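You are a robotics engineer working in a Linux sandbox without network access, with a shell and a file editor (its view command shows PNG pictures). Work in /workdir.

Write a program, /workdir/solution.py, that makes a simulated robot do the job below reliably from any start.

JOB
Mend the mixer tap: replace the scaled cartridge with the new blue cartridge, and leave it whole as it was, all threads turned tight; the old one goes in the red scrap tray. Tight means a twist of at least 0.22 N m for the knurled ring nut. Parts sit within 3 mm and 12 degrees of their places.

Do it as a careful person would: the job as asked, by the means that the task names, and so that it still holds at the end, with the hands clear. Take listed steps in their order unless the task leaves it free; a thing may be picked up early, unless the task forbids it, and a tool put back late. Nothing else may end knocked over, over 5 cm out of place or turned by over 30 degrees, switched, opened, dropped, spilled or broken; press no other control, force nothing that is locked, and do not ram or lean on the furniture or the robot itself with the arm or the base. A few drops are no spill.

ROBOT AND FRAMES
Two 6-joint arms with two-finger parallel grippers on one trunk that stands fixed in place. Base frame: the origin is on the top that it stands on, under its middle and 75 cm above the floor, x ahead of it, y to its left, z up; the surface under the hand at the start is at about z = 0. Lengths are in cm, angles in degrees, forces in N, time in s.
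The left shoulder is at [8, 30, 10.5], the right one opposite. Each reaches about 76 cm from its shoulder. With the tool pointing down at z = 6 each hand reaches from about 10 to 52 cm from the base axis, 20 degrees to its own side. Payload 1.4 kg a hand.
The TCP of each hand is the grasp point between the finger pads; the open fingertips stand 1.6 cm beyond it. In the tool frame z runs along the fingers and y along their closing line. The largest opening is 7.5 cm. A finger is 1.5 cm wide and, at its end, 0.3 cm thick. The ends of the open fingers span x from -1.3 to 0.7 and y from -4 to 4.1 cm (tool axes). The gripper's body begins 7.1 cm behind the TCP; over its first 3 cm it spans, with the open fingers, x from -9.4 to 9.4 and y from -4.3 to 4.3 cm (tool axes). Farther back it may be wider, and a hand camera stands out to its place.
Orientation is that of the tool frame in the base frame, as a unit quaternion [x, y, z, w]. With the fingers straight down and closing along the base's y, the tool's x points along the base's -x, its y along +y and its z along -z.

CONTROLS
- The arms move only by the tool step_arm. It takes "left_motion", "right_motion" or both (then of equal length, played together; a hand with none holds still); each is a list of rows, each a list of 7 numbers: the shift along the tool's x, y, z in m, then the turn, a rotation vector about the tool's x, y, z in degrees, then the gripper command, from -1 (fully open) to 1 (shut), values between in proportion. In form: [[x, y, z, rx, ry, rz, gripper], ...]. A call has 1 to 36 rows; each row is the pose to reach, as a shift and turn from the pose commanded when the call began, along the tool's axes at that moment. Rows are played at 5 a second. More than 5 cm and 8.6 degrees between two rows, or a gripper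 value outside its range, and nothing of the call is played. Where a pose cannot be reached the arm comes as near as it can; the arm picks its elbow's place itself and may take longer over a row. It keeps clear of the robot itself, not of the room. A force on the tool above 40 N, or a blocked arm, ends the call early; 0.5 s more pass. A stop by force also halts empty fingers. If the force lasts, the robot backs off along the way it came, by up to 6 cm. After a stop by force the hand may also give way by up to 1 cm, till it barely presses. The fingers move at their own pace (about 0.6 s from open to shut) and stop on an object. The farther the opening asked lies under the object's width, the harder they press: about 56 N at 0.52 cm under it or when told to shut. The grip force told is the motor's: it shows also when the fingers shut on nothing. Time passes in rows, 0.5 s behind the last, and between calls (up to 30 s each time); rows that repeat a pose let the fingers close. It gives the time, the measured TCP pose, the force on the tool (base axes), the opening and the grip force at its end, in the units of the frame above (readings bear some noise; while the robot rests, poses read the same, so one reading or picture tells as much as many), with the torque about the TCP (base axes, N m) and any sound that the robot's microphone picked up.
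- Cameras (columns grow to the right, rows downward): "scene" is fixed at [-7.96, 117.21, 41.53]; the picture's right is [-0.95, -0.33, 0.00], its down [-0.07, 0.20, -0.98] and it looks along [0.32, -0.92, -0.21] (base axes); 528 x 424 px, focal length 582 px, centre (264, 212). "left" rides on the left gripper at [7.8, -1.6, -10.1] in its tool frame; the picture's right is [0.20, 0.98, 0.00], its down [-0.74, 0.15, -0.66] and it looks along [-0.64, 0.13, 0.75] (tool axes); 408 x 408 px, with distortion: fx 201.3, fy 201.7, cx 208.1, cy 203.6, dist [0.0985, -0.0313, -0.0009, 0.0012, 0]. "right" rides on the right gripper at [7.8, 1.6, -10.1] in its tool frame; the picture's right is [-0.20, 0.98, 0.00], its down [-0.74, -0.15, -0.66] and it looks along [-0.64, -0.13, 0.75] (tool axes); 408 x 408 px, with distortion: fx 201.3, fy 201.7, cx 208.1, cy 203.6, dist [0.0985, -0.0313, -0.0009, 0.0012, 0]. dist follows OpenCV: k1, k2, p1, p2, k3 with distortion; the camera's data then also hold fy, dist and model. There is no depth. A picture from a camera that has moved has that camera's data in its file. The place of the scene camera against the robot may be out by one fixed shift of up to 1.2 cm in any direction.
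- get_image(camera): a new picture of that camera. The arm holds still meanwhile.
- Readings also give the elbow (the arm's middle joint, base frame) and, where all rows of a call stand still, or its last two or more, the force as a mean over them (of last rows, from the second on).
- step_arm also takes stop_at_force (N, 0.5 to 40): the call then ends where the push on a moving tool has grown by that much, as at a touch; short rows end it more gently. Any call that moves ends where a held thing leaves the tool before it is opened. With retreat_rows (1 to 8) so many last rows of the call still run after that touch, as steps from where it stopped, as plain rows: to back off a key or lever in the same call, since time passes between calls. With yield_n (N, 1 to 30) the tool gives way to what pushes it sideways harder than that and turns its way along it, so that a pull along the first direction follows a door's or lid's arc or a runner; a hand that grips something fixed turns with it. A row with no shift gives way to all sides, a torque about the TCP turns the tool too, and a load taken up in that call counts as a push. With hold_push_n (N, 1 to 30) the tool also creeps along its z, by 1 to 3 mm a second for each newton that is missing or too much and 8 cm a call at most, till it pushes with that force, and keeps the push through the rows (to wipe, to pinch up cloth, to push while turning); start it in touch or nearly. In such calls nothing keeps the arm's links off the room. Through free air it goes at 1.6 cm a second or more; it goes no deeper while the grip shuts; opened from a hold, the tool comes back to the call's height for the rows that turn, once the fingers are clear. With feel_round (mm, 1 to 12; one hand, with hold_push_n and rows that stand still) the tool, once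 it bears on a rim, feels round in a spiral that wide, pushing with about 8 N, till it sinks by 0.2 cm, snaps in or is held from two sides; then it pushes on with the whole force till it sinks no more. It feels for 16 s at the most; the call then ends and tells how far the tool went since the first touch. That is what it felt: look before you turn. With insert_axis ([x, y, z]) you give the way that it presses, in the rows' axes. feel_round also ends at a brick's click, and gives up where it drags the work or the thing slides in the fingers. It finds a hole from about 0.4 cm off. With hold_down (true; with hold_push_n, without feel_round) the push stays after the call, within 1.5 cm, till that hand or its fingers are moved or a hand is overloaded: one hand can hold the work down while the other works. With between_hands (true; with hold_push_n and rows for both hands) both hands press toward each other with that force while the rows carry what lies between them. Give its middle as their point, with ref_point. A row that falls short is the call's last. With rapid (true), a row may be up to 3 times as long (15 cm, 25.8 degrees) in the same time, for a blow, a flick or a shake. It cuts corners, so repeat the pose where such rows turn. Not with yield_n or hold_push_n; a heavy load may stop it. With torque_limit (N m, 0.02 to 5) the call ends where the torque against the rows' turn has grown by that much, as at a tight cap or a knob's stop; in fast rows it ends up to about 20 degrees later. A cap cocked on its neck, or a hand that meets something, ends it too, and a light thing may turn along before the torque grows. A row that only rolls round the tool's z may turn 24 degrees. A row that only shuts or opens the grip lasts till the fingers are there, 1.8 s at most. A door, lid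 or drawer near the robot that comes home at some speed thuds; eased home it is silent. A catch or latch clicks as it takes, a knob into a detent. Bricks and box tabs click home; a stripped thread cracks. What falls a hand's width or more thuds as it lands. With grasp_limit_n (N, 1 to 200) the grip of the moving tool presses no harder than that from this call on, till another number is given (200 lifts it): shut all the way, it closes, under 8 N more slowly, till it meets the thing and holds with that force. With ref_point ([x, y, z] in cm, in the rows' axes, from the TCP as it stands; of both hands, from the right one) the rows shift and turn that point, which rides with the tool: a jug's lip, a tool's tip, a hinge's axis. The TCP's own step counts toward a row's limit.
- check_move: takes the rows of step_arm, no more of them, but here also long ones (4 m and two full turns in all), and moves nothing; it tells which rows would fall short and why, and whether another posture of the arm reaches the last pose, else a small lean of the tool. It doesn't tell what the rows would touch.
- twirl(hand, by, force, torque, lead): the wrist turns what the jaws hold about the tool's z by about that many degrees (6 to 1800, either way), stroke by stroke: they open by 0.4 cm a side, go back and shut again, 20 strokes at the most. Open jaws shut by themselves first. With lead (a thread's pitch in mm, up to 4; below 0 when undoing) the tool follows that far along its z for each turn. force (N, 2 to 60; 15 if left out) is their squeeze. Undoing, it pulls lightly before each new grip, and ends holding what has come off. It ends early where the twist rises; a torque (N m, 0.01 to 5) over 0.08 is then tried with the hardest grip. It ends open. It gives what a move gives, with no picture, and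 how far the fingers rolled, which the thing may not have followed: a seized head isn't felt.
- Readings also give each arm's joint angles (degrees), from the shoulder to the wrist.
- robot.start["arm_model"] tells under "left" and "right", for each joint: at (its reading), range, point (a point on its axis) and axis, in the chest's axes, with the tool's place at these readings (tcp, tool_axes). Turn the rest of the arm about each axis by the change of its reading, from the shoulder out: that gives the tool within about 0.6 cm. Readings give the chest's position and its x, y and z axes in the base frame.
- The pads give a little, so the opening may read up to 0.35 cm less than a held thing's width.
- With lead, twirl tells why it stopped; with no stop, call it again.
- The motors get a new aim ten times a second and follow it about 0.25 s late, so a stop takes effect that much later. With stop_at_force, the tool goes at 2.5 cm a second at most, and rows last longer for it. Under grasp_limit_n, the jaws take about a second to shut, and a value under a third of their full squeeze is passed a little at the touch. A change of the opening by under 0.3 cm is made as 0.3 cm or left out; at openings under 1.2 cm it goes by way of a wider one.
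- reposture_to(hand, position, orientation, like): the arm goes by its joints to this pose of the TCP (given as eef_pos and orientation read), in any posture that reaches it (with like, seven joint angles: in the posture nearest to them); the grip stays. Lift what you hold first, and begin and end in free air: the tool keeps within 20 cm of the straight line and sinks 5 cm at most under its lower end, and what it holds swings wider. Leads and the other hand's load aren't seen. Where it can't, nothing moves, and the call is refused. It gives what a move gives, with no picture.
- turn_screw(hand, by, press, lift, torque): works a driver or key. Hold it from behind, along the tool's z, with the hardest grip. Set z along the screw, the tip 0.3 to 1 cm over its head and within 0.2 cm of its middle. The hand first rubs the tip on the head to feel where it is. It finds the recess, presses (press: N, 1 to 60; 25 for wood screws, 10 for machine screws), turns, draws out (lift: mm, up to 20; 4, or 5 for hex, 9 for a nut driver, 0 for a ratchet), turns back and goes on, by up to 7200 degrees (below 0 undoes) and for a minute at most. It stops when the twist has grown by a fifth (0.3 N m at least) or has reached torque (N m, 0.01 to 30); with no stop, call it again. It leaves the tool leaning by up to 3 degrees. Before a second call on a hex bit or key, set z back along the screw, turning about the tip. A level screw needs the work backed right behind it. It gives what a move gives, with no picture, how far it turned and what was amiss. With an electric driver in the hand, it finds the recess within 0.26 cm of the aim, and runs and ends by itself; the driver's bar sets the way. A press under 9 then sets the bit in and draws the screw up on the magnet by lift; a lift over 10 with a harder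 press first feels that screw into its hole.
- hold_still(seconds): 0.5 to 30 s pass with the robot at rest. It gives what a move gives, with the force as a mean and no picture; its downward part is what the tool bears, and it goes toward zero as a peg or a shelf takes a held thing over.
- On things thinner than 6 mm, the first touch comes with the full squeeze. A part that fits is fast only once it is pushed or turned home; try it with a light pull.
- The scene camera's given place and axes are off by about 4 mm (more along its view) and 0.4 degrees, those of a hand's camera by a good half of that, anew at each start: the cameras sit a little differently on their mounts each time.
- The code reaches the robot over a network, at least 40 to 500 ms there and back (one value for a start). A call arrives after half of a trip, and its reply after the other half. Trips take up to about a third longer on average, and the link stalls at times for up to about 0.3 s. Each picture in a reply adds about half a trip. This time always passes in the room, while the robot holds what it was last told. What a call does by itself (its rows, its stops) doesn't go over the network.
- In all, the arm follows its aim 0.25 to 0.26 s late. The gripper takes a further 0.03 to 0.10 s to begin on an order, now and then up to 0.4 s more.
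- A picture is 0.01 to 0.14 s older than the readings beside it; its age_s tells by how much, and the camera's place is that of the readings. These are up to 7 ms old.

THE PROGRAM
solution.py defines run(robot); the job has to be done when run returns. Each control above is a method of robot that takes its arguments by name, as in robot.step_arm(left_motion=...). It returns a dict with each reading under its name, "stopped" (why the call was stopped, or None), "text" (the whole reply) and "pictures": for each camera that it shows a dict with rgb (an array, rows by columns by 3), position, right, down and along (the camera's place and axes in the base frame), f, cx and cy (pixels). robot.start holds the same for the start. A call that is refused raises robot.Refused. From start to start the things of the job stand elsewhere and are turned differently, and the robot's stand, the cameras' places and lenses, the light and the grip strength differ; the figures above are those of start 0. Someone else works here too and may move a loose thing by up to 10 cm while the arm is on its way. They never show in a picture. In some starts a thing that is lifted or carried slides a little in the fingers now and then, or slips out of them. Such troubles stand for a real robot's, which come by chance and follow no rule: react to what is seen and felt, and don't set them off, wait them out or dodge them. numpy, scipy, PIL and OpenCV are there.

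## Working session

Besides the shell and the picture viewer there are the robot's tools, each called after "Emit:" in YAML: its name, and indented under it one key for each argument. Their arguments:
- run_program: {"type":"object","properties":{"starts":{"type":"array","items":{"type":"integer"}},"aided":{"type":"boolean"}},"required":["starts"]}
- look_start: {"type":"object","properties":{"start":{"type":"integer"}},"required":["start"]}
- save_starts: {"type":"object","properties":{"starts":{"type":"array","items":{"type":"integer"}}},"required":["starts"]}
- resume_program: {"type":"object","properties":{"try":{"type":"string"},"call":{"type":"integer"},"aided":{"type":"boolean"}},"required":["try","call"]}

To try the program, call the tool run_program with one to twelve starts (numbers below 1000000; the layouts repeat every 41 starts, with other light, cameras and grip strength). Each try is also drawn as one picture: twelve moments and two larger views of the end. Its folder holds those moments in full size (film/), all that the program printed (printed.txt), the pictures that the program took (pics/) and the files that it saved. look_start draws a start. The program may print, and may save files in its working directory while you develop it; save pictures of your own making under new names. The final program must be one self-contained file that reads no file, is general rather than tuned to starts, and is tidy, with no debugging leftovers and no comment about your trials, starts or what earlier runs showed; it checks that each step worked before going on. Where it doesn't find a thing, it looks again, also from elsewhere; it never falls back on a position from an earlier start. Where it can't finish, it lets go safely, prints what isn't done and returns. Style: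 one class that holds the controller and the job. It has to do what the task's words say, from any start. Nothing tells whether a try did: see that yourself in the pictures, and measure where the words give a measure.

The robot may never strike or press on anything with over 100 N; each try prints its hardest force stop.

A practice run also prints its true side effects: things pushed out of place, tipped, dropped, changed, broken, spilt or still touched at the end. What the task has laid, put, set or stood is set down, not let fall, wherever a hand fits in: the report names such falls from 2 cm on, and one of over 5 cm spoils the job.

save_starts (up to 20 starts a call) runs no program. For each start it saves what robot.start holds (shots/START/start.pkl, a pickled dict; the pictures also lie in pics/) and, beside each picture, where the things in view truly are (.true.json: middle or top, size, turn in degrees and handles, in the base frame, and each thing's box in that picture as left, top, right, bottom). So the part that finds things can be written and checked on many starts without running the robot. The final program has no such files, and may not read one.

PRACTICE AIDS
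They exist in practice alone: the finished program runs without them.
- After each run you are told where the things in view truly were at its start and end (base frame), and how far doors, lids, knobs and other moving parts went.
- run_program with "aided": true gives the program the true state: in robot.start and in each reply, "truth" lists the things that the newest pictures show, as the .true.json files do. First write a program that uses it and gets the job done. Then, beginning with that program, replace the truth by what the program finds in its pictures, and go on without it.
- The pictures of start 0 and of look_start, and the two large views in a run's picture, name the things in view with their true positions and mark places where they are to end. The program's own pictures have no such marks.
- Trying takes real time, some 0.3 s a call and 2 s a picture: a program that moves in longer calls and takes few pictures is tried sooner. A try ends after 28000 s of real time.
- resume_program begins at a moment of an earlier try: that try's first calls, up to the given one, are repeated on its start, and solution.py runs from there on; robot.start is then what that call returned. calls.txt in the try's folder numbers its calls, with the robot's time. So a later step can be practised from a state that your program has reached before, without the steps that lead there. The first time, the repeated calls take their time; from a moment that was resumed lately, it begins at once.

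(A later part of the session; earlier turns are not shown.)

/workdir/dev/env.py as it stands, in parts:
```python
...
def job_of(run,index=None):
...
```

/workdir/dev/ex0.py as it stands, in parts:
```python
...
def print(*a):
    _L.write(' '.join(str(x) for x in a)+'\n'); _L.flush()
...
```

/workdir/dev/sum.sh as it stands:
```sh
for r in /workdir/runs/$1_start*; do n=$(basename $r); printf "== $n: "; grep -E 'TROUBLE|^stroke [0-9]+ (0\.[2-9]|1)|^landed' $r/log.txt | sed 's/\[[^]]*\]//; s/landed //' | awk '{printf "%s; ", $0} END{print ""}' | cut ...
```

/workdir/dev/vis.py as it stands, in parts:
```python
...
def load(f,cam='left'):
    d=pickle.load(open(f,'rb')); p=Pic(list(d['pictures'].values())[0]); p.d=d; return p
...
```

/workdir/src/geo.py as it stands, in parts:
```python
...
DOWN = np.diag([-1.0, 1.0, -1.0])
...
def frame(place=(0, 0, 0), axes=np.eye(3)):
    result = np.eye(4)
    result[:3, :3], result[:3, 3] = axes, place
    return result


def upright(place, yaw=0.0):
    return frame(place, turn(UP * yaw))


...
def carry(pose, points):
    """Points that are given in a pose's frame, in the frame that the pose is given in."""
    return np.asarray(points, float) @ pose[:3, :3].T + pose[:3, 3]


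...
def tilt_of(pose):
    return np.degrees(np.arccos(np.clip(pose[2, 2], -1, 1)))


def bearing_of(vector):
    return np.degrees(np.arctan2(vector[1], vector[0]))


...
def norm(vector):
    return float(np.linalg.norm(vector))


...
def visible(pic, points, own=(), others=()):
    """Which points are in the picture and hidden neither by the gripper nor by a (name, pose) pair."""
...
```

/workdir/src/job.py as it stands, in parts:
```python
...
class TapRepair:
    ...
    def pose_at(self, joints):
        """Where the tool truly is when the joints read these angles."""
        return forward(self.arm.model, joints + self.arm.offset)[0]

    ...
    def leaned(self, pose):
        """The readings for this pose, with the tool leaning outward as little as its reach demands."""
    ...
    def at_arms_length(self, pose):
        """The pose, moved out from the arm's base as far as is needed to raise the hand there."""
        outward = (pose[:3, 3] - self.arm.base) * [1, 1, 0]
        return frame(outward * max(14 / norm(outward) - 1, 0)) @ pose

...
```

Emit:
run_program:
  starts: [22,23,25,63,64,173,178,180,61,62,65,67]
  aided: true

```text
start 22: the program ran to its end; ended at 428 s after 179 calls; force stops 0; side effects: none; picture: runs/035_start22/film.png
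truly, at the start (base frame, cm): mixer tap middle [19.9, 13.8, 4.9], turned -69.0 degrees; blue cartridge middle [35.7, 35.3, 4.5], turned -93.0 degrees; dome cover middle [21.5, 14.4, 9.6], turned -69.0 degrees; mixer lever middle [18.9, 13.4, 13.2], turned -69.0 degrees; red scrap tray top [32.4, -13.2, 0.4], turned -104.0 degrees; spare parts board middle [29.2, 41.6, 0.6], turned -93.0 degrees; red scrap tray middle [32.4, -13.2, 1.1], turned -104.0 degrees; mixer tap leaflet middle [57.5, 11.6, 13.3], turned -85.0 degrees
truly, at the end (base frame, cm): mixer tap middle [19.9, 13.8, 4.9], turned -69.0 degrees; blue cartridge middle [35.7, 35.3, 4.5], turned -93.0 degrees; dome cover middle [21.5, 14.4, 9.6], turned -69.0 degrees; mixer lever middle [18.9, 13.4, 13.2], turned -69.0 degrees; red scrap tray top [32.4, -13.2, 0.4], turned -104.0 degrees; spare parts board middle [29.2, 41.6, 0.6], turned -93.0 degrees
Stopped: the plate was not found. Not done: find the tap, the tray and the new cartridge; take the lever off; take the collar off; take the dome off; take the nut off; get a hand to the old cartridge; put the old cartridge in the tray; fit the new cartridge; fit the nut; fit the dome; fit the collar; fit the lever; take the hand away.

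start 23: the program ran to its end; ended at 1057 s after 717 calls; force stops 0; side effects: none; picture: runs/035_start23/film.png
truly, at the start (base frame, cm): mixer tap middle [25.3, 5.5, 4.9], turned -97.0 degrees; blue cartridge middle [38.6, 27.3, 4.5], turned -78.0 degrees; dome cover middle [27.0, 5.3, 9.6], turned -97.0 degrees; mixer lever middle [24.2, 5.6, 13.2], turned -97.0 degrees; red scrap tray top [26.7, -16.3, 0.4], turned -56.0 degrees; spare parts board middle [30.6, 31.7, 0.6], turned -78.0 degrees; red scrap tray middle [26.7, -16.3, 1.1], turned -56.0 degrees; mixer tap leaflet middle [58.1, 0.6, 13.3], turned -94.0 degrees
truly, at the end (base frame, cm): mixer tap middle [25.3, 5.5, 4.9], turned -97.0 degrees; dome cover middle [27.0, 5.3, 9.6], turned -98.0 degrees; mixer lever middle [24.2, 5.6, 13.2], turned -97.0 degrees; scaled cartridge middle [25.9, -14.9, 3.8], turned -116.0 degrees; red scrap tray top [26.7, -16.3, 0.4], turned -56.0 degrees; spare parts board middle [30.6, 31.7, 0.6], turned -78.0 degrees
The tap is mended, and the old cartridge is in the tray.

start 25: the program ran to its end; ended at 1093 s after 739 calls; force stops 0; side effects: none; picture: runs/035_start25/film.png
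truly, at the start (base frame, cm): mixer tap middle [25.8, 6.4, 4.9], turned -64.0 degrees; blue cartridge middle [39.7, 29.1, 4.5], turned -77.0 degrees; dome cover middle [27.3, 7.1, 9.6], turned -64.0 degrees; mixer lever middle [24.8, 5.9, 13.2], turned -64.0 degrees; spare parts board middle [31.7, 33.3, 0.6], turned -77.0 degrees; red scrap tray middle [30.0, -20.2, 1.1], turned -124.0 degrees; mixer tap leaflet middle [57.5, 7.5, 13.3], turned -90.0 degrees
truly, at the end (base frame, cm): mixer tap middle [25.8, 6.4, 4.9], turned -64.0 degrees; dome cover middle [27.4, 7.1, 9.6], turned -65.0 degrees; mixer lever middle [24.8, 5.9, 13.2], turned -65.0 degrees; spare parts board middle [31.7, 33.3, 0.6], turned -77.0 degrees
The tap is mended, and the old cartridge is in the tray.

start 63: the program ran to its end; ended at 1182 s after 770 calls; force stops 0; side effects: none; picture: runs/035_start63/film.png
truly, at the start (base frame, cm): mixer tap middle [19.9, 13.8, 4.9], turned -69.0 degrees; blue cartridge middle [35.7, 35.3, 4.5], turned -93.0 degrees; dome cover middle [21.5, 14.4, 9.6], turned -69.0 degrees; mixer lever middle [18.9, 13.4, 13.2], turned -69.0 degrees; red scrap tray top [32.4, -13.2, 0.4], turned -104.0 degrees; spare parts board middle [29.2, 41.6, 0.6], turned -93.0 degrees; red scrap tray middle [32.4, -13.2, 1.1], turned -104.0 degrees; mixer tap leaflet middle [57.5, 11.6, 13.3], turned -85.0 degrees
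truly, at the end (base frame, cm): mixer tap middle [19.9, 13.8, 4.9], turned -69.0 degrees; dome cover middle [21.5, 14.4, 9.6], turned -69.0 degrees; mixer lever middle [18.9, 13.4, 13.2], turned -68.0 degrees; scaled cartridge middle [31.5, -11.7, 3.8], turned -104.0 degrees; red scrap tray top [32.4, -13.2, 0.4], turned -104.0 degrees; spare parts board middle [29.2, 41.6, 0.6], turned -93.0 degrees
The tap is mended, and the old cartridge is in the tray.

start 64: the program ran to its end; ended at 930 s after 698 calls; force stops 0; side effects: none; picture: runs/035_start64/film.png
truly, at the start (base frame, cm): mixer tap middle [25.3, 5.5, 4.9], turned -97.0 degrees; blue cartridge middle [38.6, 27.3, 4.5], turned -78.0 degrees; dome cover middle [27.0, 5.3, 9.6], turned -97.0 degrees; mixer lever middle [24.2, 5.6, 13.2], turned -97.0 degrees; red scrap tray top [26.7, -16.3, 0.4], turned -56.0 degrees; spare parts board middle [30.6, 31.7, 0.6], turned -78.0 degrees; red scrap tray middle [26.7, -16.3, 1.1], turned -56.0 degrees; mixer tap leaflet middle [58.1, 0.6, 13.3], turned -94.0 degrees
truly, at the end (base frame, cm): mixer tap middle [25.3, 5.5, 4.9], turned -97.0 degrees; dome cover middle [27.0, 5.3, 9.6], turned -97.0 degrees; mixer lever middle [24.2, 5.6, 13.2], turned -96.0 degrees; scaled cartridge middle [26.1, -14.4, 3.8], turned -117.0 degrees; red scrap tray top [26.7, -16.3, 0.4], turned -56.0 degrees; spare parts board middle [30.6, 31.7, 0.6], turned -78.0 degrees
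The tap is mended, and the old cartridge is in the tray.

start 173: the program ran to its end; ended at 1036 s after 726 calls; force stops 0; side effects: none; picture: runs/035_start173/film.png
truly, at the start (base frame, cm): mixer tap middle [20.7, 6.3, 4.9], turned -121.0 degrees; blue cartridge middle [39.4, 29.0, 4.5], turned -87.0 degrees; dome cover middle [22.2, 5.5, 9.6], turned -121.0 degrees; mixer lever middle [19.8, 6.9, 13.2], turned -121.0 degrees; red scrap tray top [29.3, -22.5, 0.4], turned -98.0 degrees; spare parts board middle [32.3, 34.6, 0.6], turned -87.0 degrees; red scrap tray middle [29.3, -22.5, 1.1], turned -98.0 degrees; mixer tap leaflet middle [58.0, 10.7, 13.3], turned -92.0 degrees
truly, at the end (base frame, cm): mixer tap middle [20.7, 6.3, 4.9], turned -121.0 degrees; dome cover middle [22.2, 5.5, 9.6], turned -125.0 degrees; mixer lever middle [19.8, 6.9, 13.2], turned -120.0 degrees; scaled cartridge middle [28.6, -23.2, 3.8], turned -173.0 degrees; red scrap tray top [29.3, -22.5, 0.4], turned -98.0 degrees; spare parts board middle [32.3, 34.6, 0.6], turned -87.0 degrees
The tap is mended, and the old cartridge is in the tray.

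start 178: the program ran to its end; ended at 1344 s after 793 calls; force stops 0; side effects: none; picture: runs/035_start178/film.png
truly, at the start (base frame, cm): mixer tap middle [21.3, -0.6, 4.9], turned -103.0 degrees; blue cartridge middle [37.0, 19.5, 4.5], turned -92.0 degrees; dome cover middle [23.0, -1.0, 9.6], turned -103.0 degrees; mixer lever middle [20.3, -0.3, 13.2], turned -103.0 degrees; red scrap tray top [33.8, -27.9, 0.4], turned -99.0 degrees; red scrap tray middle [33.8, -27.9, 1.1], turned -99.0 degrees; spare parts board middle [30.4, 25.7, 0.6], turned -92.0 degrees; mixer tap leaflet middle [56.8, -15.7, 13.3], turned -93.0 degrees
truly, at the end (base frame, cm): mixer tap middle [21.3, -0.6, 4.9], turned -103.0 degrees; dome cover middle [23.0, -1.0, 9.6], turned -103.0 degrees; mixer lever middle [20.3, -0.4, 13.2], turned -102.0 degrees; scaled cartridge middle [33.9, -28.2, 3.8], turned -159.0 degrees; red scrap tray top [33.8, -27.9, 0.4], turned -99.0 degrees; spare parts board middle [30.4, 25.7, 0.6], turned -92.0 degrees
The tap is mended, and the old cartridge is in the tray.

start 180: the program ran to its end; ended at 1292 s after 746 calls; force stops 0; side effects: none; picture: runs/035_start180/film.png
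truly, at the start (base frame, cm): mixer tap middle [20.3, -3.7, 4.9], turned -72.0 degrees; blue cartridge middle [36.2, 15.4, 4.5], turned -100.0 degrees; dome cover middle [21.9, -3.2, 9.6], turned -72.0 degrees; mixer lever middle [19.2, -4.1, 13.2], turned -72.0 degrees; red scrap tray top [26.6, -26.4, 0.4], turned -94.0 degrees; spare parts board middle [30.5, 22.5, 0.6], turned -100.0 degrees; red scrap tray middle [26.6, -26.4, 1.1], turned -94.0 degrees; mixer tap leaflet middle [57.2, -3.5, 13.3], turned -87.0 degrees
truly, at the end (base frame, cm): mixer tap middle [20.3, -3.7, 4.9], turned -72.0 degrees; dome cover middle [21.9, -3.2, 9.6], turned -72.0 degrees; mixer lever middle [19.2, -4.1, 13.2], turned -72.0 degrees; scaled cartridge middle [26.3, -26.8, 3.8], turned -124.0 degrees; red scrap tray top [26.6, -26.4, 0.4], turned -94.0 degrees; spare parts board middle [30.5, 22.5, 0.6], turned -100.0 degrees
The tap is mended, and the old cartridge is in the tray.

start 61: the program ran to its end; ended at 1258 s after 807 calls; force stops 0; side effects: none; picture: runs/035_start61/film.png
truly, at the start (base frame, cm): mixer tap middle [32.1, 18.5, 4.9], turned -70.0 degrees; blue cartridge middle [40.5, 36.6, 4.5], turned -89.0 degrees; red collar ring middle [33.7, 19.1, 11.2], turned -70.0 degrees; dome cover middle [33.7, 19.1, 9.6], turned -70.0 degrees; mixer lever middle [31.0, 18.1, 13.2], turned -70.0 degrees; red scrap tray top [35.2, -7.4, 0.4], turned -111.0 degrees; spare parts board middle [33.6, 42.5, 0.6], turned -89.0 degrees; mixer tap leaflet middle [58.2, 19.5, 13.3], turned -94.0 degrees; red scrap tray middle [35.2, -7.4, 1.1], turned -111.0 degrees
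truly, at the end (base frame, cm): mixer tap middle [32.1, 18.5, 4.9], turned -70.0 degrees; red collar ring middle [33.7, 19.1, 11.2], turned -105.0 degrees; dome cover middle [33.7, 19.1, 9.6], turned -70.0 degrees; mixer lever middle [31.0, 18.1, 13.2], turned -69.0 degrees; scaled cartridge middle [34.3, -6.1, 3.8], turned -23.0 degrees; red scrap tray top [35.2, -7.4, 0.4], turned -111.0 degrees; spare parts board middle [33.6, 42.5, 0.6], turned -89.0 degrees; mixer tap leaflet middle [58.2, 19.5, 13.3], turned -94.0 degrees
The tap is mended, and the old cartridge is in the tray.

start 62: the program ran to its end; ended at 1010 s after 718 calls; force stops 0; side effects: none; picture: runs/035_start62/film.png
truly, at the start (base frame, cm): mixer tap middle [30.0, 12.5, 4.9], turned -88.0 degrees; blue cartridge middle [36.9, 28.3, 4.5], turned -94.0 degrees; red collar ring middle [31.7, 12.6, 11.2], turned -88.0 degrees; dome cover middle [31.7, 12.6, 9.6], turned -88.0 degrees; mixer lever middle [28.9, 12.5, 13.2], turned -88.0 degrees; red scrap tray top [32.7, -17.8, 0.4], turned -100.0 degrees; spare parts board middle [30.5, 34.8, 0.6], turned -94.0 degrees; red scrap tray middle [32.7, -17.8, 1.1], turned -100.0 degrees; mixer tap leaflet middle [56.5, 17.2, 13.3], turned -88.0 degrees
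truly, at the end (base frame, cm): mixer tap middle [30.0, 12.6, 4.9], turned -88.0 degrees; red collar ring middle [31.8, 12.6, 11.2], turned -87.0 degrees; dome cover middle [31.7, 12.6, 9.6], turned -89.0 degrees; mixer lever middle [29.0, 12.5, 13.2], turned -87.0 degrees; scaled cartridge middle [31.7, -15.9, 3.8], turned -115.0 degrees; red scrap tray top [32.7, -17.8, 0.4], turned -100.0 degrees; spare parts board middle [30.5, 34.8, 0.6], turned -94.0 degrees; mixer tap leaflet middle [56.5, 17.2, 13.3], turned -88.0 degrees
The tap is mended, and the old cartridge is in the tray.

start 65: the program ran to its end; ended at 995 s after 681 calls; force stops 0; side effects: none; picture: runs/035_start65/film.png
truly, at the start (base frame, cm): mixer tap middle [31.0, 15.4, 4.9], turned -92.0 degrees; blue cartridge middle [36.5, 34.9, 4.5], turned -93.0 degrees; red collar ring middle [32.7, 15.4, 11.2], turned -92.0 degrees; dome cover middle [32.7, 15.4, 9.6], turned -92.0 degrees; mixer lever middle [29.9, 15.5, 13.2], turned -92.0 degrees; red scrap tray top [36.2, -7.1, 0.4], turned -87.0 degrees; spare parts board middle [30.0, 41.1, 0.6], turned -93.0 degrees; mixer tap leaflet middle [58.2, 20.5, 13.3], turned -92.0 degrees; red scrap tray middle [36.2, -7.1, 1.1], turned -87.0 degrees
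truly, at the end (base frame, cm): mixer tap middle [31.0, 15.4, 4.9], turned -92.0 degrees; red collar ring middle [32.7, 15.4, 11.2], turned -94.0 degrees; dome cover middle [32.7, 15.4, 9.6], turned -92.0 degrees; mixer lever middle [29.9, 15.4, 13.2], turned -91.0 degrees; scaled cartridge middle [35.2, -5.6, 3.8], turned -86.0 degrees; red scrap tray top [36.2, -7.1, 0.4], turned -87.0 degrees; spare parts board middle [30.0, 41.1, 0.6], turned -93.0 degrees; mixer tap leaflet middle [58.2, 20.5, 13.3], turned -92.0 degrees
The tap is mended, and the old cartridge is in the tray.

start 67: the program ran to its end; ended at 987 s after 703 calls; force stops 0; side effects: none; picture: runs/035_start67/film.png
truly, at the start (base frame, cm): mixer tap middle [24.6, 17.8, 4.9], turned -70.0 degrees; blue cartridge middle [38.0, 36.5, 4.5], turned -100.0 degrees; dome cover middle [26.2, 18.4, 9.6], turned -70.0 degrees; mixer lever middle [23.6, 17.4, 13.2], turned -70.0 degrees; red scrap tray top [36.8, -9.5, 0.4], turned -97.0 degrees; spare parts board middle [32.2, 43.6, 0.6], turned -100.0 degrees; mixer tap leaflet middle [58.2, 18.2, 13.3], turned -91.0 degrees; red scrap tray middle [36.8, -9.5, 1.1], turned -97.0 degrees
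truly, at the end (base frame, cm): mixer tap middle [24.6, 17.8, 4.9], turned -70.0 degrees; dome cover middle [26.2, 18.4, 9.6], turned -70.0 degrees; mixer lever middle [23.6, 17.4, 13.2], turned -69.0 degrees; scaled cartridge middle [35.6, -7.7, 3.8], turned -98.0 degrees; red scrap tray top [36.8, -9.5, 0.4], turned -97.0 degrees; spare parts board middle [32.2, 43.6, 0.6], turned -100.0 degrees; mixer tap leaflet middle [58.2, 18.2, 13.3], turned -91.0 degrees
The tap is mended, and the old cartridge is in the tray.
```

```bash
cd /workdir; bash dev/sum.sh 035; grep -v '^    #' runs/035_start22/log.txt | grep -v truth | head -80
```

```text
== 035_start173: new cartridge -0.20 ; nut 0.31 ; stroke 6 0.57; dome -0.02 ; collar -0.10 ; lever -0.00 ; 
== 035_start178: new cartridge -0.25 ; nut 0.38 ; stroke 6 0.54; dome -0.16 ; collar 0.30 ; TROUBLE the lever has moved ; lever 0.02 ; 
== 035_start180: new cartridge -0.18 ; nut 0.46 ; stroke 6 0.50; stroke 7 0.52; dome 0.02 ; collar -0.01 ; TROUBLE the lever has moved ; lever 0.03 ; 
== 035_start22: TROUBLE the plate was not found ; TROUBLE the plate was not found ; TROUBLE the plate was not found ; TROUBLE the plate was not found ; TROUBLE the plate was not found ; TROUBLE the plate was not found ; 
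== 035_start23: new cartridge -0.29 ; nut 0.53 ; stroke 7 0.52; dome -0.11 ; collar -0.07 ; lever 0.17 ; 
== 035_start25: new cartridge -0.36 ; nut 0.46 ; stroke 6 0.53; dome -0.02 ; collar -0.10 ; lever 0.14 ; 
== 035_start61: new cartridge -0.17 ; TROUBLE the nut does not sit right in the fingers ; nut 0.11 ; stroke 6 0.62; dome 1.35 ; dome 1.46 ; dome -0.18 ; TROUBLE the collar has moved ; collar -0.02 ; lever 0.06 ; 
== 035_start62: new cartridge -0.22 ; nut 0.12 ; stroke 6 0.70; dome -0.05 ; collar 0.02 ; lever 0.07 ; 
== 035_start63: TROUBLE the plate was not found ; TROUBLE the plate was not found ; new cartridge -0.26 ; nut 0.51 ; stroke 6 0.93; dome 0.05 ; collar -0.07 ; lever -0.00 ; 
== 035_start64: new cartridge -0.23 ; nut 0.39 ; stroke 6 0.62; dome -0.07 ; collar -0.06 ; lever 0.02 ; 
== 035_start65: new cartridge -0.22 ; nut 0.48 ; stroke 6 0.52; dome 0.01 ; collar -0.10 ; lever 0.13 ; 
== 035_start67: new cartridge -0.30 ; nut 0.51 ; stroke 6 0.50; stroke 7 0.55; dome -0.07 ; collar -0.08 ; lever 0.05 ; 
mount left [  8.03  -1.48 -10.05] 0.99
mount right [  8.02   1.32 -10.32] 1.00
===== 0 look_round [] call 0 cpu 0.50
slab tray [ 32.25 -11.5 ] -111.00 0.79
fits 0.97 75.74 [ 32.25 -11.62  -0.38] -17.44 2.57
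      [fit001]
slab plate [20.25 14.75] -159.00 0.32
slab plate [  9.75 -25.  ] -159.00 0.14
slab plate [20.25 34.25] -174.00 0.14
slab plate [ 20.25 -48.25] -159.00 0.20
slab plate [25.5 29. ] -141.00 0.14
slab plate [20.25 14.75] -159.00 0.32
slab plate [19.5  14.75] -159.00 0.17
slab plate [20.25 15.5 ] -156.00 0.36
slab plate [20.25 14.75] -159.00 0.34
slab plate [25.5  20.75] -141.00 0.14
slab plate [15.75  2.75] -117.00 0.14
slab plate [27.   34.25] -174.00 0.14
slab plate [ 24. -49.] -138.00 0.15
slab plate [35.25 27.5 ] -141.00 0.14
TROUBLE the plate was not found ['look_round', 'use_hand', 'calibrate', 'find_flat']
slab plate [20.25 14.75] -159.00 0.32
slab plate [  8.25 -19.75] -159.00 0.14
slab plate [20.25 34.25] -174.00 0.14
slab plate [ 23.25 -47.5 ] -108.00 0.19
slab plate [30.   23.75] -141.00 0.14
slab plate [20.25 14.75] -159.00 0.33
slab plate [19.5  14.75] -159.00 0.17
slab plate [20.25 15.5 ] -156.00 0.35
slab plate [20.25 14.75] -162.00 0.33
slab plate [21. 26.] -141.00 0.14
slab plate [19.5  9.5] -123.00 0.14
slab plate [36.75 60.5 ] -135.00 0.14
slab plate [ 24.   -48.25] -141.00 0.15
slab plate [34.5  28.25] -141.00 0.14
TROUBLE the plate was not found ['look_round', 'use_hand', 'calibrate', 'find_flat']
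slab plate [20.25 14.75] -159.00 0.32
slab plate [ 52.5  -27.25] -168.00 0.14
slab plate [21.   29.75] -174.00 0.14
slab plate [ 20.25 -48.25] -156.00 0.20
slab plate [27.75 26.  ] -141.00 0.14
slab plate [20.25 14.75] -159.00 0.32
slab plate [19.5  14.75] -159.00 0.18
slab plate [20.25 15.5 ] -156.00 0.36
slab plate [20.25 14.75] -159.00 0.35
slab plate [24.75 21.5 ] -141.00 0.14
slab plate [19.5   8.75] -123.00 0.14
slab plate [36.   59.75] -135.00 0.14
slab plate [ 24.75 -47.5 ] -120.00 0.15
slab plate [33.  30.5] -141.00 0.14
TROUBLE the plate was not found ['look_round', 'use_hand', 'calibrate', 'find_flat']
slab plate [20.25 14.75] -159.00 0.33
slab plate [ 13.5  -34.75] -159.00 0.14
slab plate [20.25 35.  ] -174.00 0.14
slab plate [ 20.25 -48.25] -156.00 0.20
slab plate [27.75 26.  ] -141.00 0.14
slab plate [20.25 14.75] -159.00 0.32
slab plate [19.5  14.75] -159.00 0.17
slab plate [20.25 15.5 ] -156.00 0.36
slab plate [20.25 14.75] -159.00 0.34
slab plate [18.75 29.  ] -141.00 0.14
slab plate [20.25 10.25] -123.00 0.14
slab plate [36.   59.75] -135.00 0.14
slab plate [ 23.25 -48.25] -141.00 0.15
slab plate [35.25 28.25] -141.00 0.14
TROUBLE the plate was not found ['look_round', 'use_hand', 'calibrate', 'find_flat']
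slab plate [20.25 14.75] -159.00 0.33
slab plate [  9.   -22.75] -159.00 0.14
slab plate [20.25 33.5 ] -174.00 0.14
slab plate [ 19.5 -47.5] -159.00 0.21
slab plate [29.25 24.5 ] -141.00 0.14
slab plate [20.25 14.75] -159.00 0.33
slab plate [19.5  14.75] -159.00 0.18
slab plate [20.25 15.5 ] -156.00 0.35
slab plate [20.25 14.75] -159.00 0.34
slab plate [24.   22.25] -141.00 0.14
slab plate [15.75  2.75] -117.00 0.14
slab plate [30.75 11.75] -174.00 0.14
slab plate [ 24.75 -47.5 ] -120.00 0.14
slab plate [31.5  32.75] -141.00 0.14
```

```bash
cd /workdir && cat dev/ov.py dev/mont.py dev/env.py dev/ed.py; ls runs/035_start22/pics | head -40
```

```text
"""ov.py RUN cols scale half n1 n2 ... : overlays of fits (rotated 180), cropped round the fit (half=0: whole)"""
import sys,glob,pickle,numpy as np,cv2
from PIL import Image
sys.path.insert(0,'/workdir/src')
from geo import *
def load(run,n):
    d=pickle.load(open(glob.glob(f"/workdir/runs/{run}"+("" if "_" in run else "*")+f"/fit{int(n):03d}_*.pkl")[0],'rb'))
    pic=SimpleNamespace(**d['pic']); pic.rgb=np.float32(pic.rgb); pic.edges=edge_maps(pic.rgb)
    return pic,d
def draw(pic,stack,pose,others,sc,half,label='',centre=None,gain=1.5):
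    im=cv2.resize(np.uint8(np.clip(pic.rgb*gain,0,255)),None,fx=sc,fy=sc,interpolation=cv2.INTER_CUBIC)
    pts,tan=seen_edges(pic,stack,pose,others) if stack else (np.zeros((0,3)),0)
    if len(pts):
        px,nm=pixels_and_normals(pic,pose,pts,tan); g,c=nearest_edges(pic,px,nm,1.5)
        for p,a,b in zip(px,g,c):
            cv2.circle(im,tuple(np.int32(np.round(((p+0.5)*sc-0.5)*8))),8,(0,255,0) if abs(a)<0.75 and b>0.3 else (255,0,255),-1,cv2.LINE_AA,3)
    if half:
        c=project(pic,carry(pose,[[0,0,max(stack.values())+1]]))[0] if centre is None else np.array(centre)
        x,y=np.int32(np.clip(c,half,408-half)*sc); h=int(half*sc); im=im[y-h:y+h,x-h:x+h]
    im=np.ascontiguousarray(im[::-1,::-1]); cv2.putText(im,label,(3,14),0,0.5,(255,255,0),1)
    return im
def sheet(ims,cols,out='/tmp/a.png'):
    h=max(i.shape[0] for i in ims); w=max(i.shape[1] for i in ims)
    M=np.zeros((h*((len(ims)+cols-1)//cols),w*cols,3),np.uint8)
    for i,im in enumerate(ims): M[(i//cols)*h:(i//cols)*h+im.shape[0],(i%cols)*w:(i%cols)*w+im.shape[1]]=im
    Image.fromarray(M).save(out)
if __name__=='__main__':
    run,cols,sc,half=sys.argv[1],int(sys.argv[2]),float(sys.argv[3]),int(sys.argv[4]); ims=[]
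    for n in sys.argv[5:]:
        raw=n.endswith('r'); n=n.rstrip('r'); pic,d=load(run,n)
        c=project(pic,carry(d['fit']['pose'],[[0,0,max(d['stack'].values())+1]]))[0]
        ims.append(draw(pic,{} if raw else d['stack'],d['fit']['pose'],d['others'],sc,half,f"{n} {list(d['stack'])[-1]} {d['fit']['support']:.2f}",c))
    sheet(ims,cols)
import sys,pickle,numpy as np,cv2
from PIL import Image
# usage: mont.py out cols scale rot180 files...
out,cols,sc,rot=sys.argv[1],int(sys.argv[2]),float(sys.argv[3]),int(sys.argv[4])
ims=[]
for f in sys.argv[5:]:
    crop=None
    if ':' in f:
        f,c=f.split(':'); crop=[int(x) for x in c.split(',')]
    if f.endswith('.pkl'):
        d=pickle.load(open(f,'rb')); im=list(d['pictures'].values())[0]['rgb'] if 'pictures' in d else d['rgb']
    else: im=np.array(Image.open(f).convert('RGB'))
    if crop: im=im[crop[1]:crop[3],crop[0]:crop[2]]
    if rot: im=im[::-1,::-1]
    im=cv2.resize(np.ascontiguousarray(im),None,fx=sc,fy=sc,interpolation=cv2.INTER_CUBIC if sc>1 else cv2.INTER_AREA)
    im=np.ascontiguousarray(im)
    cv2.putText(im,f.split('/')[-1][:-4],(3,12),0,0.45,(255,255,0),1)
    ims.append(im)
h=max(i.shape[0] for i in ims); w=max(i.shape[1] for i in ims)
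M=np.zeros((h*((len(ims)+cols-1)//cols),w*cols,3),np.uint8)
for i,im in enumerate(ims): M[(i//cols)*h:(i//cols)*h+im.shape[0],(i%cols)*w:(i%cols)*w+im.shape[1]]=im
Image.fromarray(M).save(out)
import sys,glob,pickle
sys.path.insert(0,'/workdir/dev')
from ov import *
import ov
src=open('/workdir/src/geo.py').read()+open('/workdir/src/job.py').read()
G={}
exec(compile(src,'all','exec'),G)
G.update(note=lambda *a:None,show=lambda *a:None,trace=lambda *a:None)
globals().update({k:v for k,v in G.items() if not k.startswith('__')})
np.set_printoptions(suppress=True,precision=2,linewidth=220)
def job_of(run,index=None):
    f=open(glob.glob(f'/workdir/runs/{run}'+('' if '_' in run else '*')+'/allstates.pkl')[0],'rb'); last=None
    while True:
        try: c,raw=pickle.load(f)
        except EOFError: break
        last=raw
        if index is not None and c>=index: break
    st,_,reading=pickle.loads(last)
    job=TapRepair.__new__(TapRepair); vars(job).update(st); job.reading=reading
    return job
import geo; geo.SHAPES=SHAPES
class Refused(Exception): pass
def rep(s,a,b):
    assert s.count(a)==1,(s.count(a),a)
    return s.replace(a,b)
def cut(s,a,b,new):
    i=s.index(a); k=s.index(b,i); return s[:i]+new+s[k:]
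000_left.json
000_left.png
000_right.json
000_right.png
000_scene.json
000_scene.png
002_right.json
002_right.png
008_left.json
008_left.png
010_left.json
010_left.png
013_left.json
013_left.png
016_left.json
016_left.png
019_left.json
019_left.png
022_left.json
022_left.png
024_left.json
024_left.png
027_left.json
027_left.png
029_left.json
029_left.png
032_left.json
032_left.png
035_left.json
035_left.png
037_left.json
037_left.png
040_left.json
040_left.png
043_left.json
043_left.png
047_left.json
047_left.png
049_left.json
049_left.png
```

```bash
cd /workdir && P=runs/035_start22/pics; python3 dev/mont.py /tmp/a.png 3 1.2 1 $P/008_left.png $P/022_left.png $P/024_left.png $P/027_left.png $P/029_left.png $P/000_left.png; grep -h "^slab" runs/03[0-5]_*/log.txt | awk '{print $2, $NF}' | sort | awk '{a[$1]=a[$1]" "$2} END{for(k in a) print k, a[k]}' | cut -c1-3000
```

```text
board  0.56 0.56 0.58 0.58 0.58 0.58 0.58 0.59 0.59 0.60 0.61 0.62 0.62 0.63 0.63 0.63 0.63 0.64 0.64 0.64 0.64 0.65 0.65 0.65 0.65 0.66 0.66 0.66 0.66 0.66 0.66 0.66 0.66 0.67 0.67 0.67 0.67 0.68 0.68 0.68 0.74 0.74 0.75 0.75 0.76
plate  0.14 0.14 0.14 0.14 0.14 0.14 0.14 0.14 0.14 0.14 0.14 0.14 0.14 0.14 0.14 0.14 0.14 0.14 0.14 0.14 0.14 0.14 0.14 0.14 0.14 0.14 0.14 0.14 0.14 0.14 0.14 0.14 0.14 0.14 0.14 0.14 0.14 0.14 0.14 0.14 0.14 0.14 0.14 0.14 0.14 0.14 0.14 0.14 0.14 0.14 0.14 0.14 0.14 0.14 0.14 0.14 0.14 0.14 0.14 0.14 0.14 0.14 0.14 0.14 0.14 0.14 0.14 0.14 0.14 0.14 0.14 0.14 0.14 0.14 0.14 0.14 0.14 0.14 0.14 0.14 0.14 0.14 0.14 0.14 0.15 0.15 0.15 0.15 0.15 0.15 0.16 0.16 0.17 0.17 0.17 0.17 0.17 0.17 0.17 0.17 0.17 0.17 0.17 0.17 0.17 0.17 0.17 0.18 0.18 0.18 0.18 0.18 0.18 0.18 0.18 0.18 0.18 0.18 0.18 0.18 0.19 0.20 0.20 0.20 0.20 0.20 0.20 0.21 0.21 0.21 0.21 0.21 0.21 0.22 0.22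 0.28 0.28 0.29 0.31 0.32 0.32 0.32 0.32 0.32 0.32 0.32 0.32 0.32 0.33 0.33 0.33 0.33 0.33 0.33 0.33 0.33 0.33 0.33 0.34 0.34 0.34 0.34 0.34 0.35 0.35 0.35 0.35 0.35 0.35 0.35 0.36 0.36 0.36 0.36 0.36 0.36 0.36 0.38 0.39 0.39 0.39 0.40 0.40 0.40 0.43 0.43 0.43 0.44 0.44 0.47 0.47 0.47 0.47 0.48 0.48 0.48 0.49 0.49 0.49 0.49 0.49 0.49 0.50 0.50 0.50 0.50 0.51 0.51 0.52 0.52 0.52 0.52 0.52 0.52 0.52 0.53 0.53 0.53 0.53 0.53 0.54 0.54 0.54 0.54 0.54 0.55 0.55 0.56 0.57 0.58 0.58 0.59 0.60 0.61 0.62 0.62 0.63 0.63 0.64 0.64 0.65 0.66 0.67 0.67 0.67 0.68 0.69 0.75
tray  0.14 0.29 0.30 0.40 0.40 0.42 0.45 0.48 0.50 0.53 0.53 0.54 0.54 0.55 0.55 0.55 0.56 0.58 0.58 0.58 0.58 0.59 0.59 0.59 0.59 0.60 0.60 0.60 0.61 0.61 0.61 0.61 0.62 0.62 0.62 0.63 0.64 0.64 0.64 0.64 0.65 0.65 0.65 0.65 0.65 0.65 0.66 0.66 0.66 0.66 0.66 0.66 0.66 0.66 0.67 0.67 0.67 0.67 0.67 0.67 0.68 0.68 0.68 0.68 0.68 0.68 0.68 0.68 0.69 0.69 0.69 0.69 0.69 0.69 0.69 0.69 0.70 0.70 0.70 0.70 0.70 0.71 0.71 0.71 0.71 0.71 0.71 0.71 0.71 0.71 0.71 0.71 0.71 0.71 0.71 0.71 0.72 0.72 0.72 0.72 0.72 0.72 0.72 0.72 0.72 0.73 0.73 0.73 0.73 0.73 0.73 0.73 0.74 0.74 0.74 0.74 0.74 0.74 0.75 0.75 0.75 0.75 0.75 0.75 0.76 0.76 0.76 0.76 0.76 0.76 0.76 0.76 0.77 0.77 0.77 0.77 0.77 0.77 0.77 0.77 0.77 0.77 0.77 0.77 0.78 0.78 0.78 0.78 0.78 0.78 0.78 0.78 0.78 0.78 0.78 0.78 0.79 0.79 0.79 0.79 0.79 0.79 0.80 0.80 0.81 0.81 0.81 0.82 0.82 0.82 0.82 0.82 0.82 0.82 0.82 0.83 0.83 0.87 0.89 0.91 0.92
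```

View /tmp/a.png

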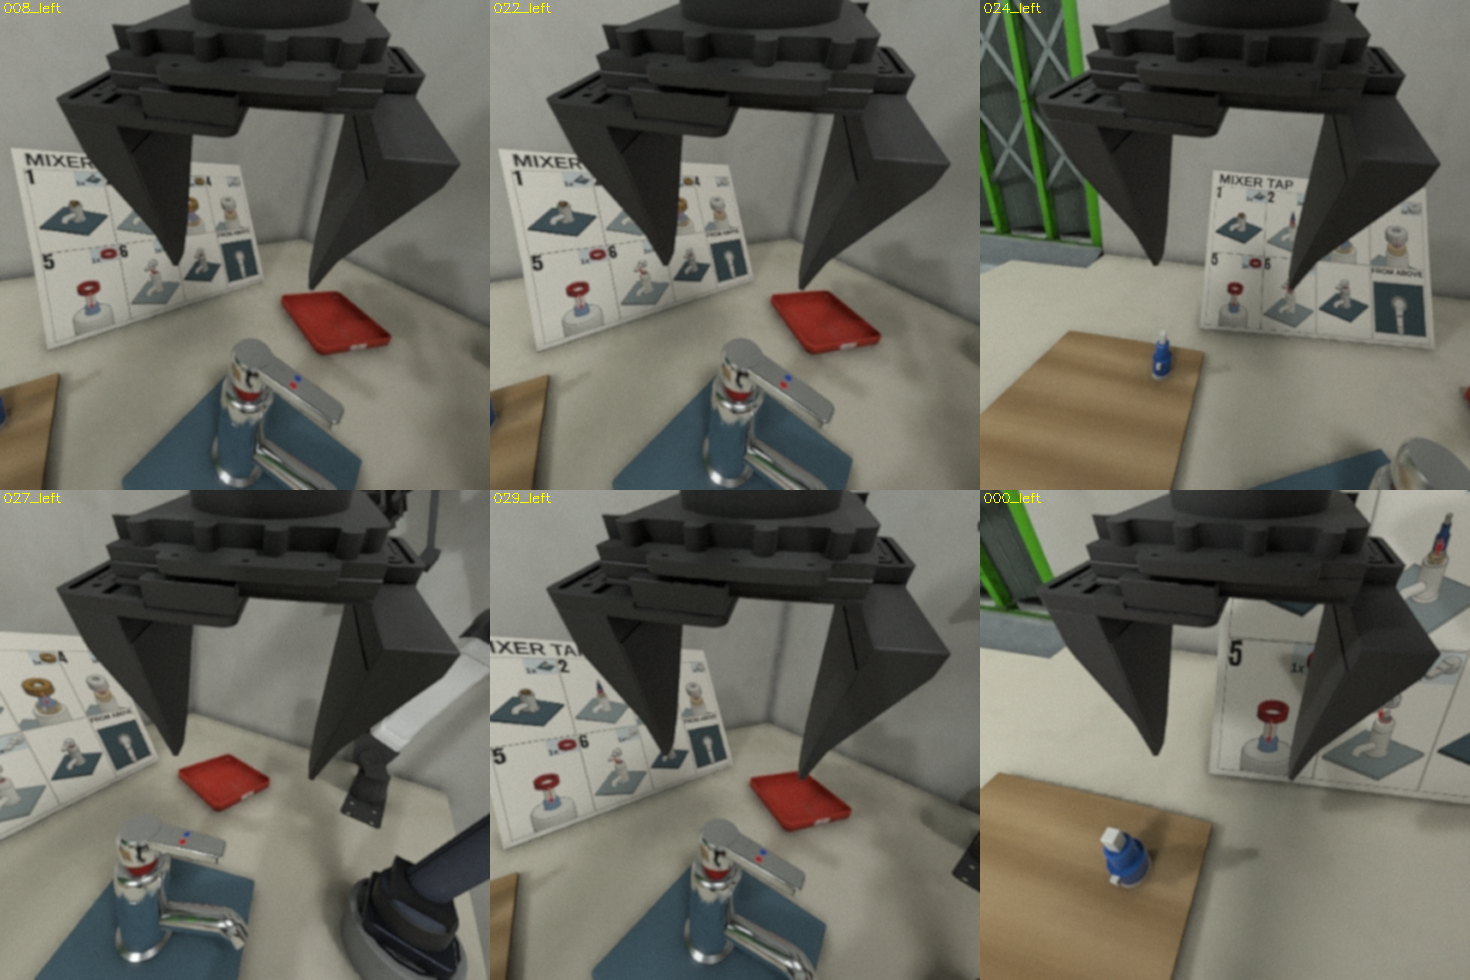

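```bash
cd /workdir && cat > /tmp/t1.py <<'E'
import sys; sys.path.insert(0,'/workdir/dev')
from env import *
job=job_of('035_start22',10); job.arm=job.arms['left']
pic,d=load('035_start63',3)
for dist in (15,17,19,21,24,27,30,34,40):
    point=carry(upright(job.arm.base,-48),[dist,0,0]); row=[]
    for height,back in ((25,7),(23,7),(21,7),(21,4),(19,7),(19,4),(18,7)):
        outward=point-job.arm.base; distance=norm(outward[:2])
        back=np.clip(back,distance-32,distance-17) if height>22 else back
        pose=job.at_arms_length(upright([*point[:2],height],bearing_of(outward))@frame([-back,0,0],DOWN))
        tool=job.pose_at(job.leaned(pose)); pic.tool=tool; pic.pose=tool@job.arm.mount
        g=np.stack(np.meshgrid(np.arange(-10,10.1),np.arange(-10,10.1),[1.1]),-1).reshape(-1,3)
        row.append('%d/%d: %.2f l%2d'%(height,back,visible(pic,carry(upright(point,-10),g)).mean(),180-tilt_of(tool)))
    print(dist,' | '.join(row))
E
OMP_NUM_THREADS=1 python3 /tmp/t1.py; grep -v '^    #' runs/035_start63/log.txt | grep -v truth | sed -n 36,70p; grep -h -A1 "^slab" runs/0[23]*_*/log.txt | grep -B1 '^fits' | grep -v '^--' | paste - - | sed 's/\[[^]]*\]//g' | awk '{print $2,$4,$6,$7}' | sort | awk '$3<0.7 || $2<0.42'
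```

```text
15 25/-2: 0.34 l26 | 23/-2: 0.46 l22 | 21/7: 0.69 l20 | 21/4: 0.69 l20 | 19/7: 0.81 l14 | 19/4: 0.81 l14 | 18/7: 0.87 l 9
17 25/0: 0.44 l26 | 23/0: 0.56 l22 | 21/7: 0.79 l20 | 21/4: 0.79 l20 | 19/7: 0.89 l14 | 19/4: 0.89 l14 | 18/7: 0.94 l 9
19 25/2: 0.55 l26 | 23/2: 0.67 l22 | 21/7: 0.87 l20 | 21/4: 0.87 l18 | 19/7: 0.95 l14 | 19/4: 0.94 l12 | 18/7: 0.98 l 9
21 25/4: 0.65 l26 | 23/4: 0.77 l22 | 21/7: 0.94 l20 | 21/4: 0.89 l16 | 19/7: 0.99 l14 | 19/4: 0.96 l 9 | 18/7: 1.00 l 9
24 25/7: 0.80 l26 | 23/7: 0.90 l22 | 21/7: 0.97 l16 | 21/4: 0.93 l12 | 19/7: 1.00 l 9 | 19/4: 0.98 l 6 | 18/7: 0.98 l 5
27 25/7: 0.84 l24 | 23/7: 0.94 l18 | 21/7: 0.99 l12 | 21/4: 0.93 l12 | 19/7: 0.99 l 6 | 19/4: 0.98 l 6 | 18/7: 0.98 l 3
30 25/7: 0.87 l22 | 23/7: 0.96 l16 | 21/7: 0.99 l12 | 21/4: 0.94 l10 | 19/7: 0.99 l 6 | 19/4: 0.98 l 6 | 18/7: 0.98 l 3
34 25/7: 0.90 l20 | 23/7: 0.96 l16 | 21/7: 0.99 l12 | 21/4: 0.93 l12 | 19/7: 0.99 l 6 | 19/4: 0.97 l 7 | 18/7: 0.98 l 3
40 25/8: 0.93 l20 | 23/8: 0.98 l16 | 21/7: 0.98 l14 | 21/4: 0.89 l16 | 19/7: 1.00 l 9 | 19/4: 0.94 l12 | 18/7: 0.99 l 7
TROUBLE the plate was not found ['look_round', 'use_hand', 'calibrate', 'find_flat']
slab plate [20.25 14.75] -159.00 0.33
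slab plate [ 52.5  -27.25] -162.00 0.14
slab plate [21.   31.25] -174.00 0.14
slab plate [ 23.25 -46.75] -102.00 0.20
slab plate [30.   23.75] -141.00 0.14
slab plate [20.25 14.75] -159.00 0.32
slab plate [19.5  14.75] -159.00 0.17
slab plate [20.25 14.75] -162.00 0.35
slab plate [20.25 14.75] -159.00 0.36
fits 0.65 63.00 [21.54 15.21 -0.32] -68.72 1.52
      [fit002]
calib [  0.    -0.14  -0.07  -1.2    0.51  -0.26  22.59  14.7    0.02 -68.73] [0.1 0.3] 0.65
      [fit003]
calib [ -0.01  -0.15  -0.42  -0.73  -0.68  -2.18  22.12  14.46   0.13 -70.96] [0.73 1.51] 0.78
      [fit004]
calib [ -0.01  -0.18  -0.37  -0.8   -0.44  -1.27  22.13  14.46   0.13 -70.12] [1.06 2.85] 0.76
      [fit005]
calib [ -0.01  -0.26  -0.24  -0.9   -0.32  -1.18  22.17  14.48   0.1  -69.99] [1.43 3.79] 0.68
      [fit006]
calib [ -0.    -0.43  -0.27  -0.68  -0.05  -0.53  22.15  14.66   0.14 -69.3 ] [1.69 3.67] 0.74
      [fit007]
calib [ -0.    -0.19  -0.41  -0.73  -0.02  -0.33  22.21  14.58   0.12 -69.15] [1.65 4.06] 0.69
      [fit008]
calib [ -0.    -0.16  -0.33  -0.9   -0.09  -0.69  22.25  14.51   0.09 -69.51] [1.55 4.64] 0.73
slab board [29.25 42.5 ] -93.00 0.67
fits 0.96 59.46 [29.46 42.14 -0.12] -92.86 0.54
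      [fit009]
  tint new cartridge [0.1  0.06]
  tint new cartridge [-1.03 -0.49]
search new cartridge [29.46 42.14 -0.12] [(array([36.25, 35.68,  4.26]), 47), (array([22.25, 14.51,  0.09]), 20)]
      [fit010]
      [fit011]
      [fit012]
      [fit013]
board 0.61 -77.50 
board 0.62 -96.90 
board 0.63 -97.11 
board 0.64 -105.07 
board 0.64 -68.06 
board 0.65 -89.63 
board 0.66 -94.63 
board 0.67 -86.92 
board 0.68 -73.74 
board 0.68 -74.13 
board 0.68 -87.42 
board 0.69 -88.96 
board 0.69 -89.07 
board 0.73 -101.39 
board 0.74 -91.79 
plate 0.36 0.65 63.00
plate 0.36 27.03 
plate 0.37 -60.48 
plate 0.37 -63.68 
plate 0.38 -59.49 
plate 0.38 -59.52 
plate 0.38 -59.96 
plate 0.38 -63.77 
plate 0.38 0.40 4.56
plate 0.38 0.40 8.89
plate 0.38 0.42 12.18
plate 0.38 0.51 31.18
plate 0.39 -154.68 
plate 0.39 -63.72 
plate 0.39 0.56 25.75
plate 0.40 -59.90 
plate 0.40 0.70 65.83
plate 0.41 0.64 57.45
plate 0.42 -61.46 
plate 0.43 -52.50 
plate 0.43 -61.11 
plate 0.43 -61.35 
plate 0.43 -61.77 
plate 0.43 -61.82 
plate 0.43 0.66 55.23
plate 0.44 -61.66 
plate 0.44 0.60 45.43
plate 0.45 -61.46 
plate 0.45 -61.78 
plate 0.46 -61.59 
plate 0.46 -61.60 
plate 0.46 -61.66 
plate 0.46 -61.75 
plate 0.46 -61.75 
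plate 0.46 -61.94 
plate 0.47 -61.67 
plate 0.47 -61.93 
plate 0.47 0.54 48.08
plate 0.47 0.59 37.72
plate 0.47 0.60 59.39
plate 0.48 -61.78 
plate 0.48 0.60 34.42
plate 0.48 0.69 76.88
plate 0.49 -99.11 
plate 0.49 0.65 69.59
plate 0.49 0.66 58.08
plate 0.49 0.66 63.58
plate 0.49 0.67 56.90
plate 0.50 0.67 62.89
plate 0.51 0.59 43.94
plate 0.51 0.63 47.14
plate 0.51 0.65 69.05
plate 0.52 0.58 69.12
plate 0.52 0.60 61.13
plate 0.52 0.62 56.87
plate 0.52 0.63 51.38
plate 0.52 0.66 79.45
plate 0.53 -65.62 
plate 0.53 -85.21 
plate 0.53 0.59 60.18
plate 0.53 0.63 55.49
plate 0.53 0.68 66.28
plate 0.53 0.68 77.94
plate 0.54 -60.95 
plate 0.54 -99.48 
plate 0.54 0.69 91.60
plate 0.55 -129.13 
plate 0.55 -140.76 
plate 0.55 0.69 64.13
plate 0.56 -90.90 
plate 0.56 0.61 58.25
plate 0.56 0.62 62.99
plate 0.57 -118.35 
plate 0.57 -129.06 
plate 0.57 -142.30 
plate 0.58 -61.30 
plate 0.58 0.66 69.54
plate 0.58 0.69 61.64
plate 0.58 0.69 72.41
plate 0.59 -102.54 
plate 0.59 -103.26 
plate 0.59 -103.65 
plate 0.59 -105.87 
plate 0.59 0.68 78.12
plate 0.61 -83.19 
plate 0.62 -51.76 
plate 0.63 -103.48 
plate 0.63 -105.05 
plate 0.64 -108.13 
plate 0.64 0.61 76.88
plate 0.65 -108.08 
plate 0.66 -103.43 
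plate 0.66 -118.68 
plate 0.66 0.60 94.94
plate 0.68 0.68 117.82
plate 0.71 -127.61 
plate 0.73 -127.38 
plate 0.76 -56.92 
tray 0.40 0.88 51.03
tray 0.42 0.40 -12.22
tray 0.45 0.26 -25.75
tray 0.47 -109.62 
tray 0.48 0.29 -20.12
tray 0.50 0.35 -19.69
tray 0.56 -18.38 
tray 0.58 -107.48 
tray 0.58 -108.61 
tray 0.58 -94.05 
tray 0.59 -108.31 
tray 0.59 -83.03 
tray 0.59 -93.33 
tray 0.60 -162.79 
tray 0.60 -170.13 
tray 0.62 -90.39 
tray 0.64 -170.40 
tray 0.65 -108.11 
tray 0.65 -170.38 
tray 0.65 -93.63 
tray 0.66 -108.11 
tray 0.66 -92.76 
tray 0.66 -98.71 
tray 0.67 -110.08 
tray 0.67 -150.40 
tray 0.67 -90.71 
tray 0.67 -90.87 
tray 0.68 -101.33 
tray 0.68 -109.42 
tray 0.68 -90.84 
tray 0.69 -0.51 
tray 0.69 -155.74 
tray 0.69 -90.65 
tray 0.69 -90.75 
tray 0.69 -90.81 
tray 0.69 -93.42 
tray 0.70 -90.84 
tray 0.70 -98.41 
tray 0.73 -108.30 
tray 0.74 -119.60 
tray 0.74 -121.92 
tray 0.74 -125.11 
tray 0.74 -19.15 
tray 0.75 -121.68 
tray 0.75 -155.42 
tray 0.75 -155.48 
tray 0.76 -121.54 
tray 0.76 -162.90 
tray 0.76 -99.72 
tray 0.77 -121.63 
tray 0.77 -121.80 
tray 0.77 -121.82 
tray 0.77 -121.87 
tray 0.77 -150.87 
tray 0.77 -99.42 
tray 0.78 -118.71 
tray 0.78 -118.77 
tray 0.78 -118.80 
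tray 0.78 -121.61 
tray 0.78 -121.79 
tray 0.78 -150.83 
tray 0.78 -150.84 
tray 0.79 -150.61 
tray 0.79 -150.84 
tray 0.79 -158.83 
tray 0.79 -161.65 
tray 0.80 -125.37 
tray 0.81 -119.15 
tray 0.81 -125.29 
tray 0.81 -166.58 
tray 0.82 -122.74 
tray 0.83 -118.99 
tray 0.83 -162.90 
tray 0.85 -99.33 
```

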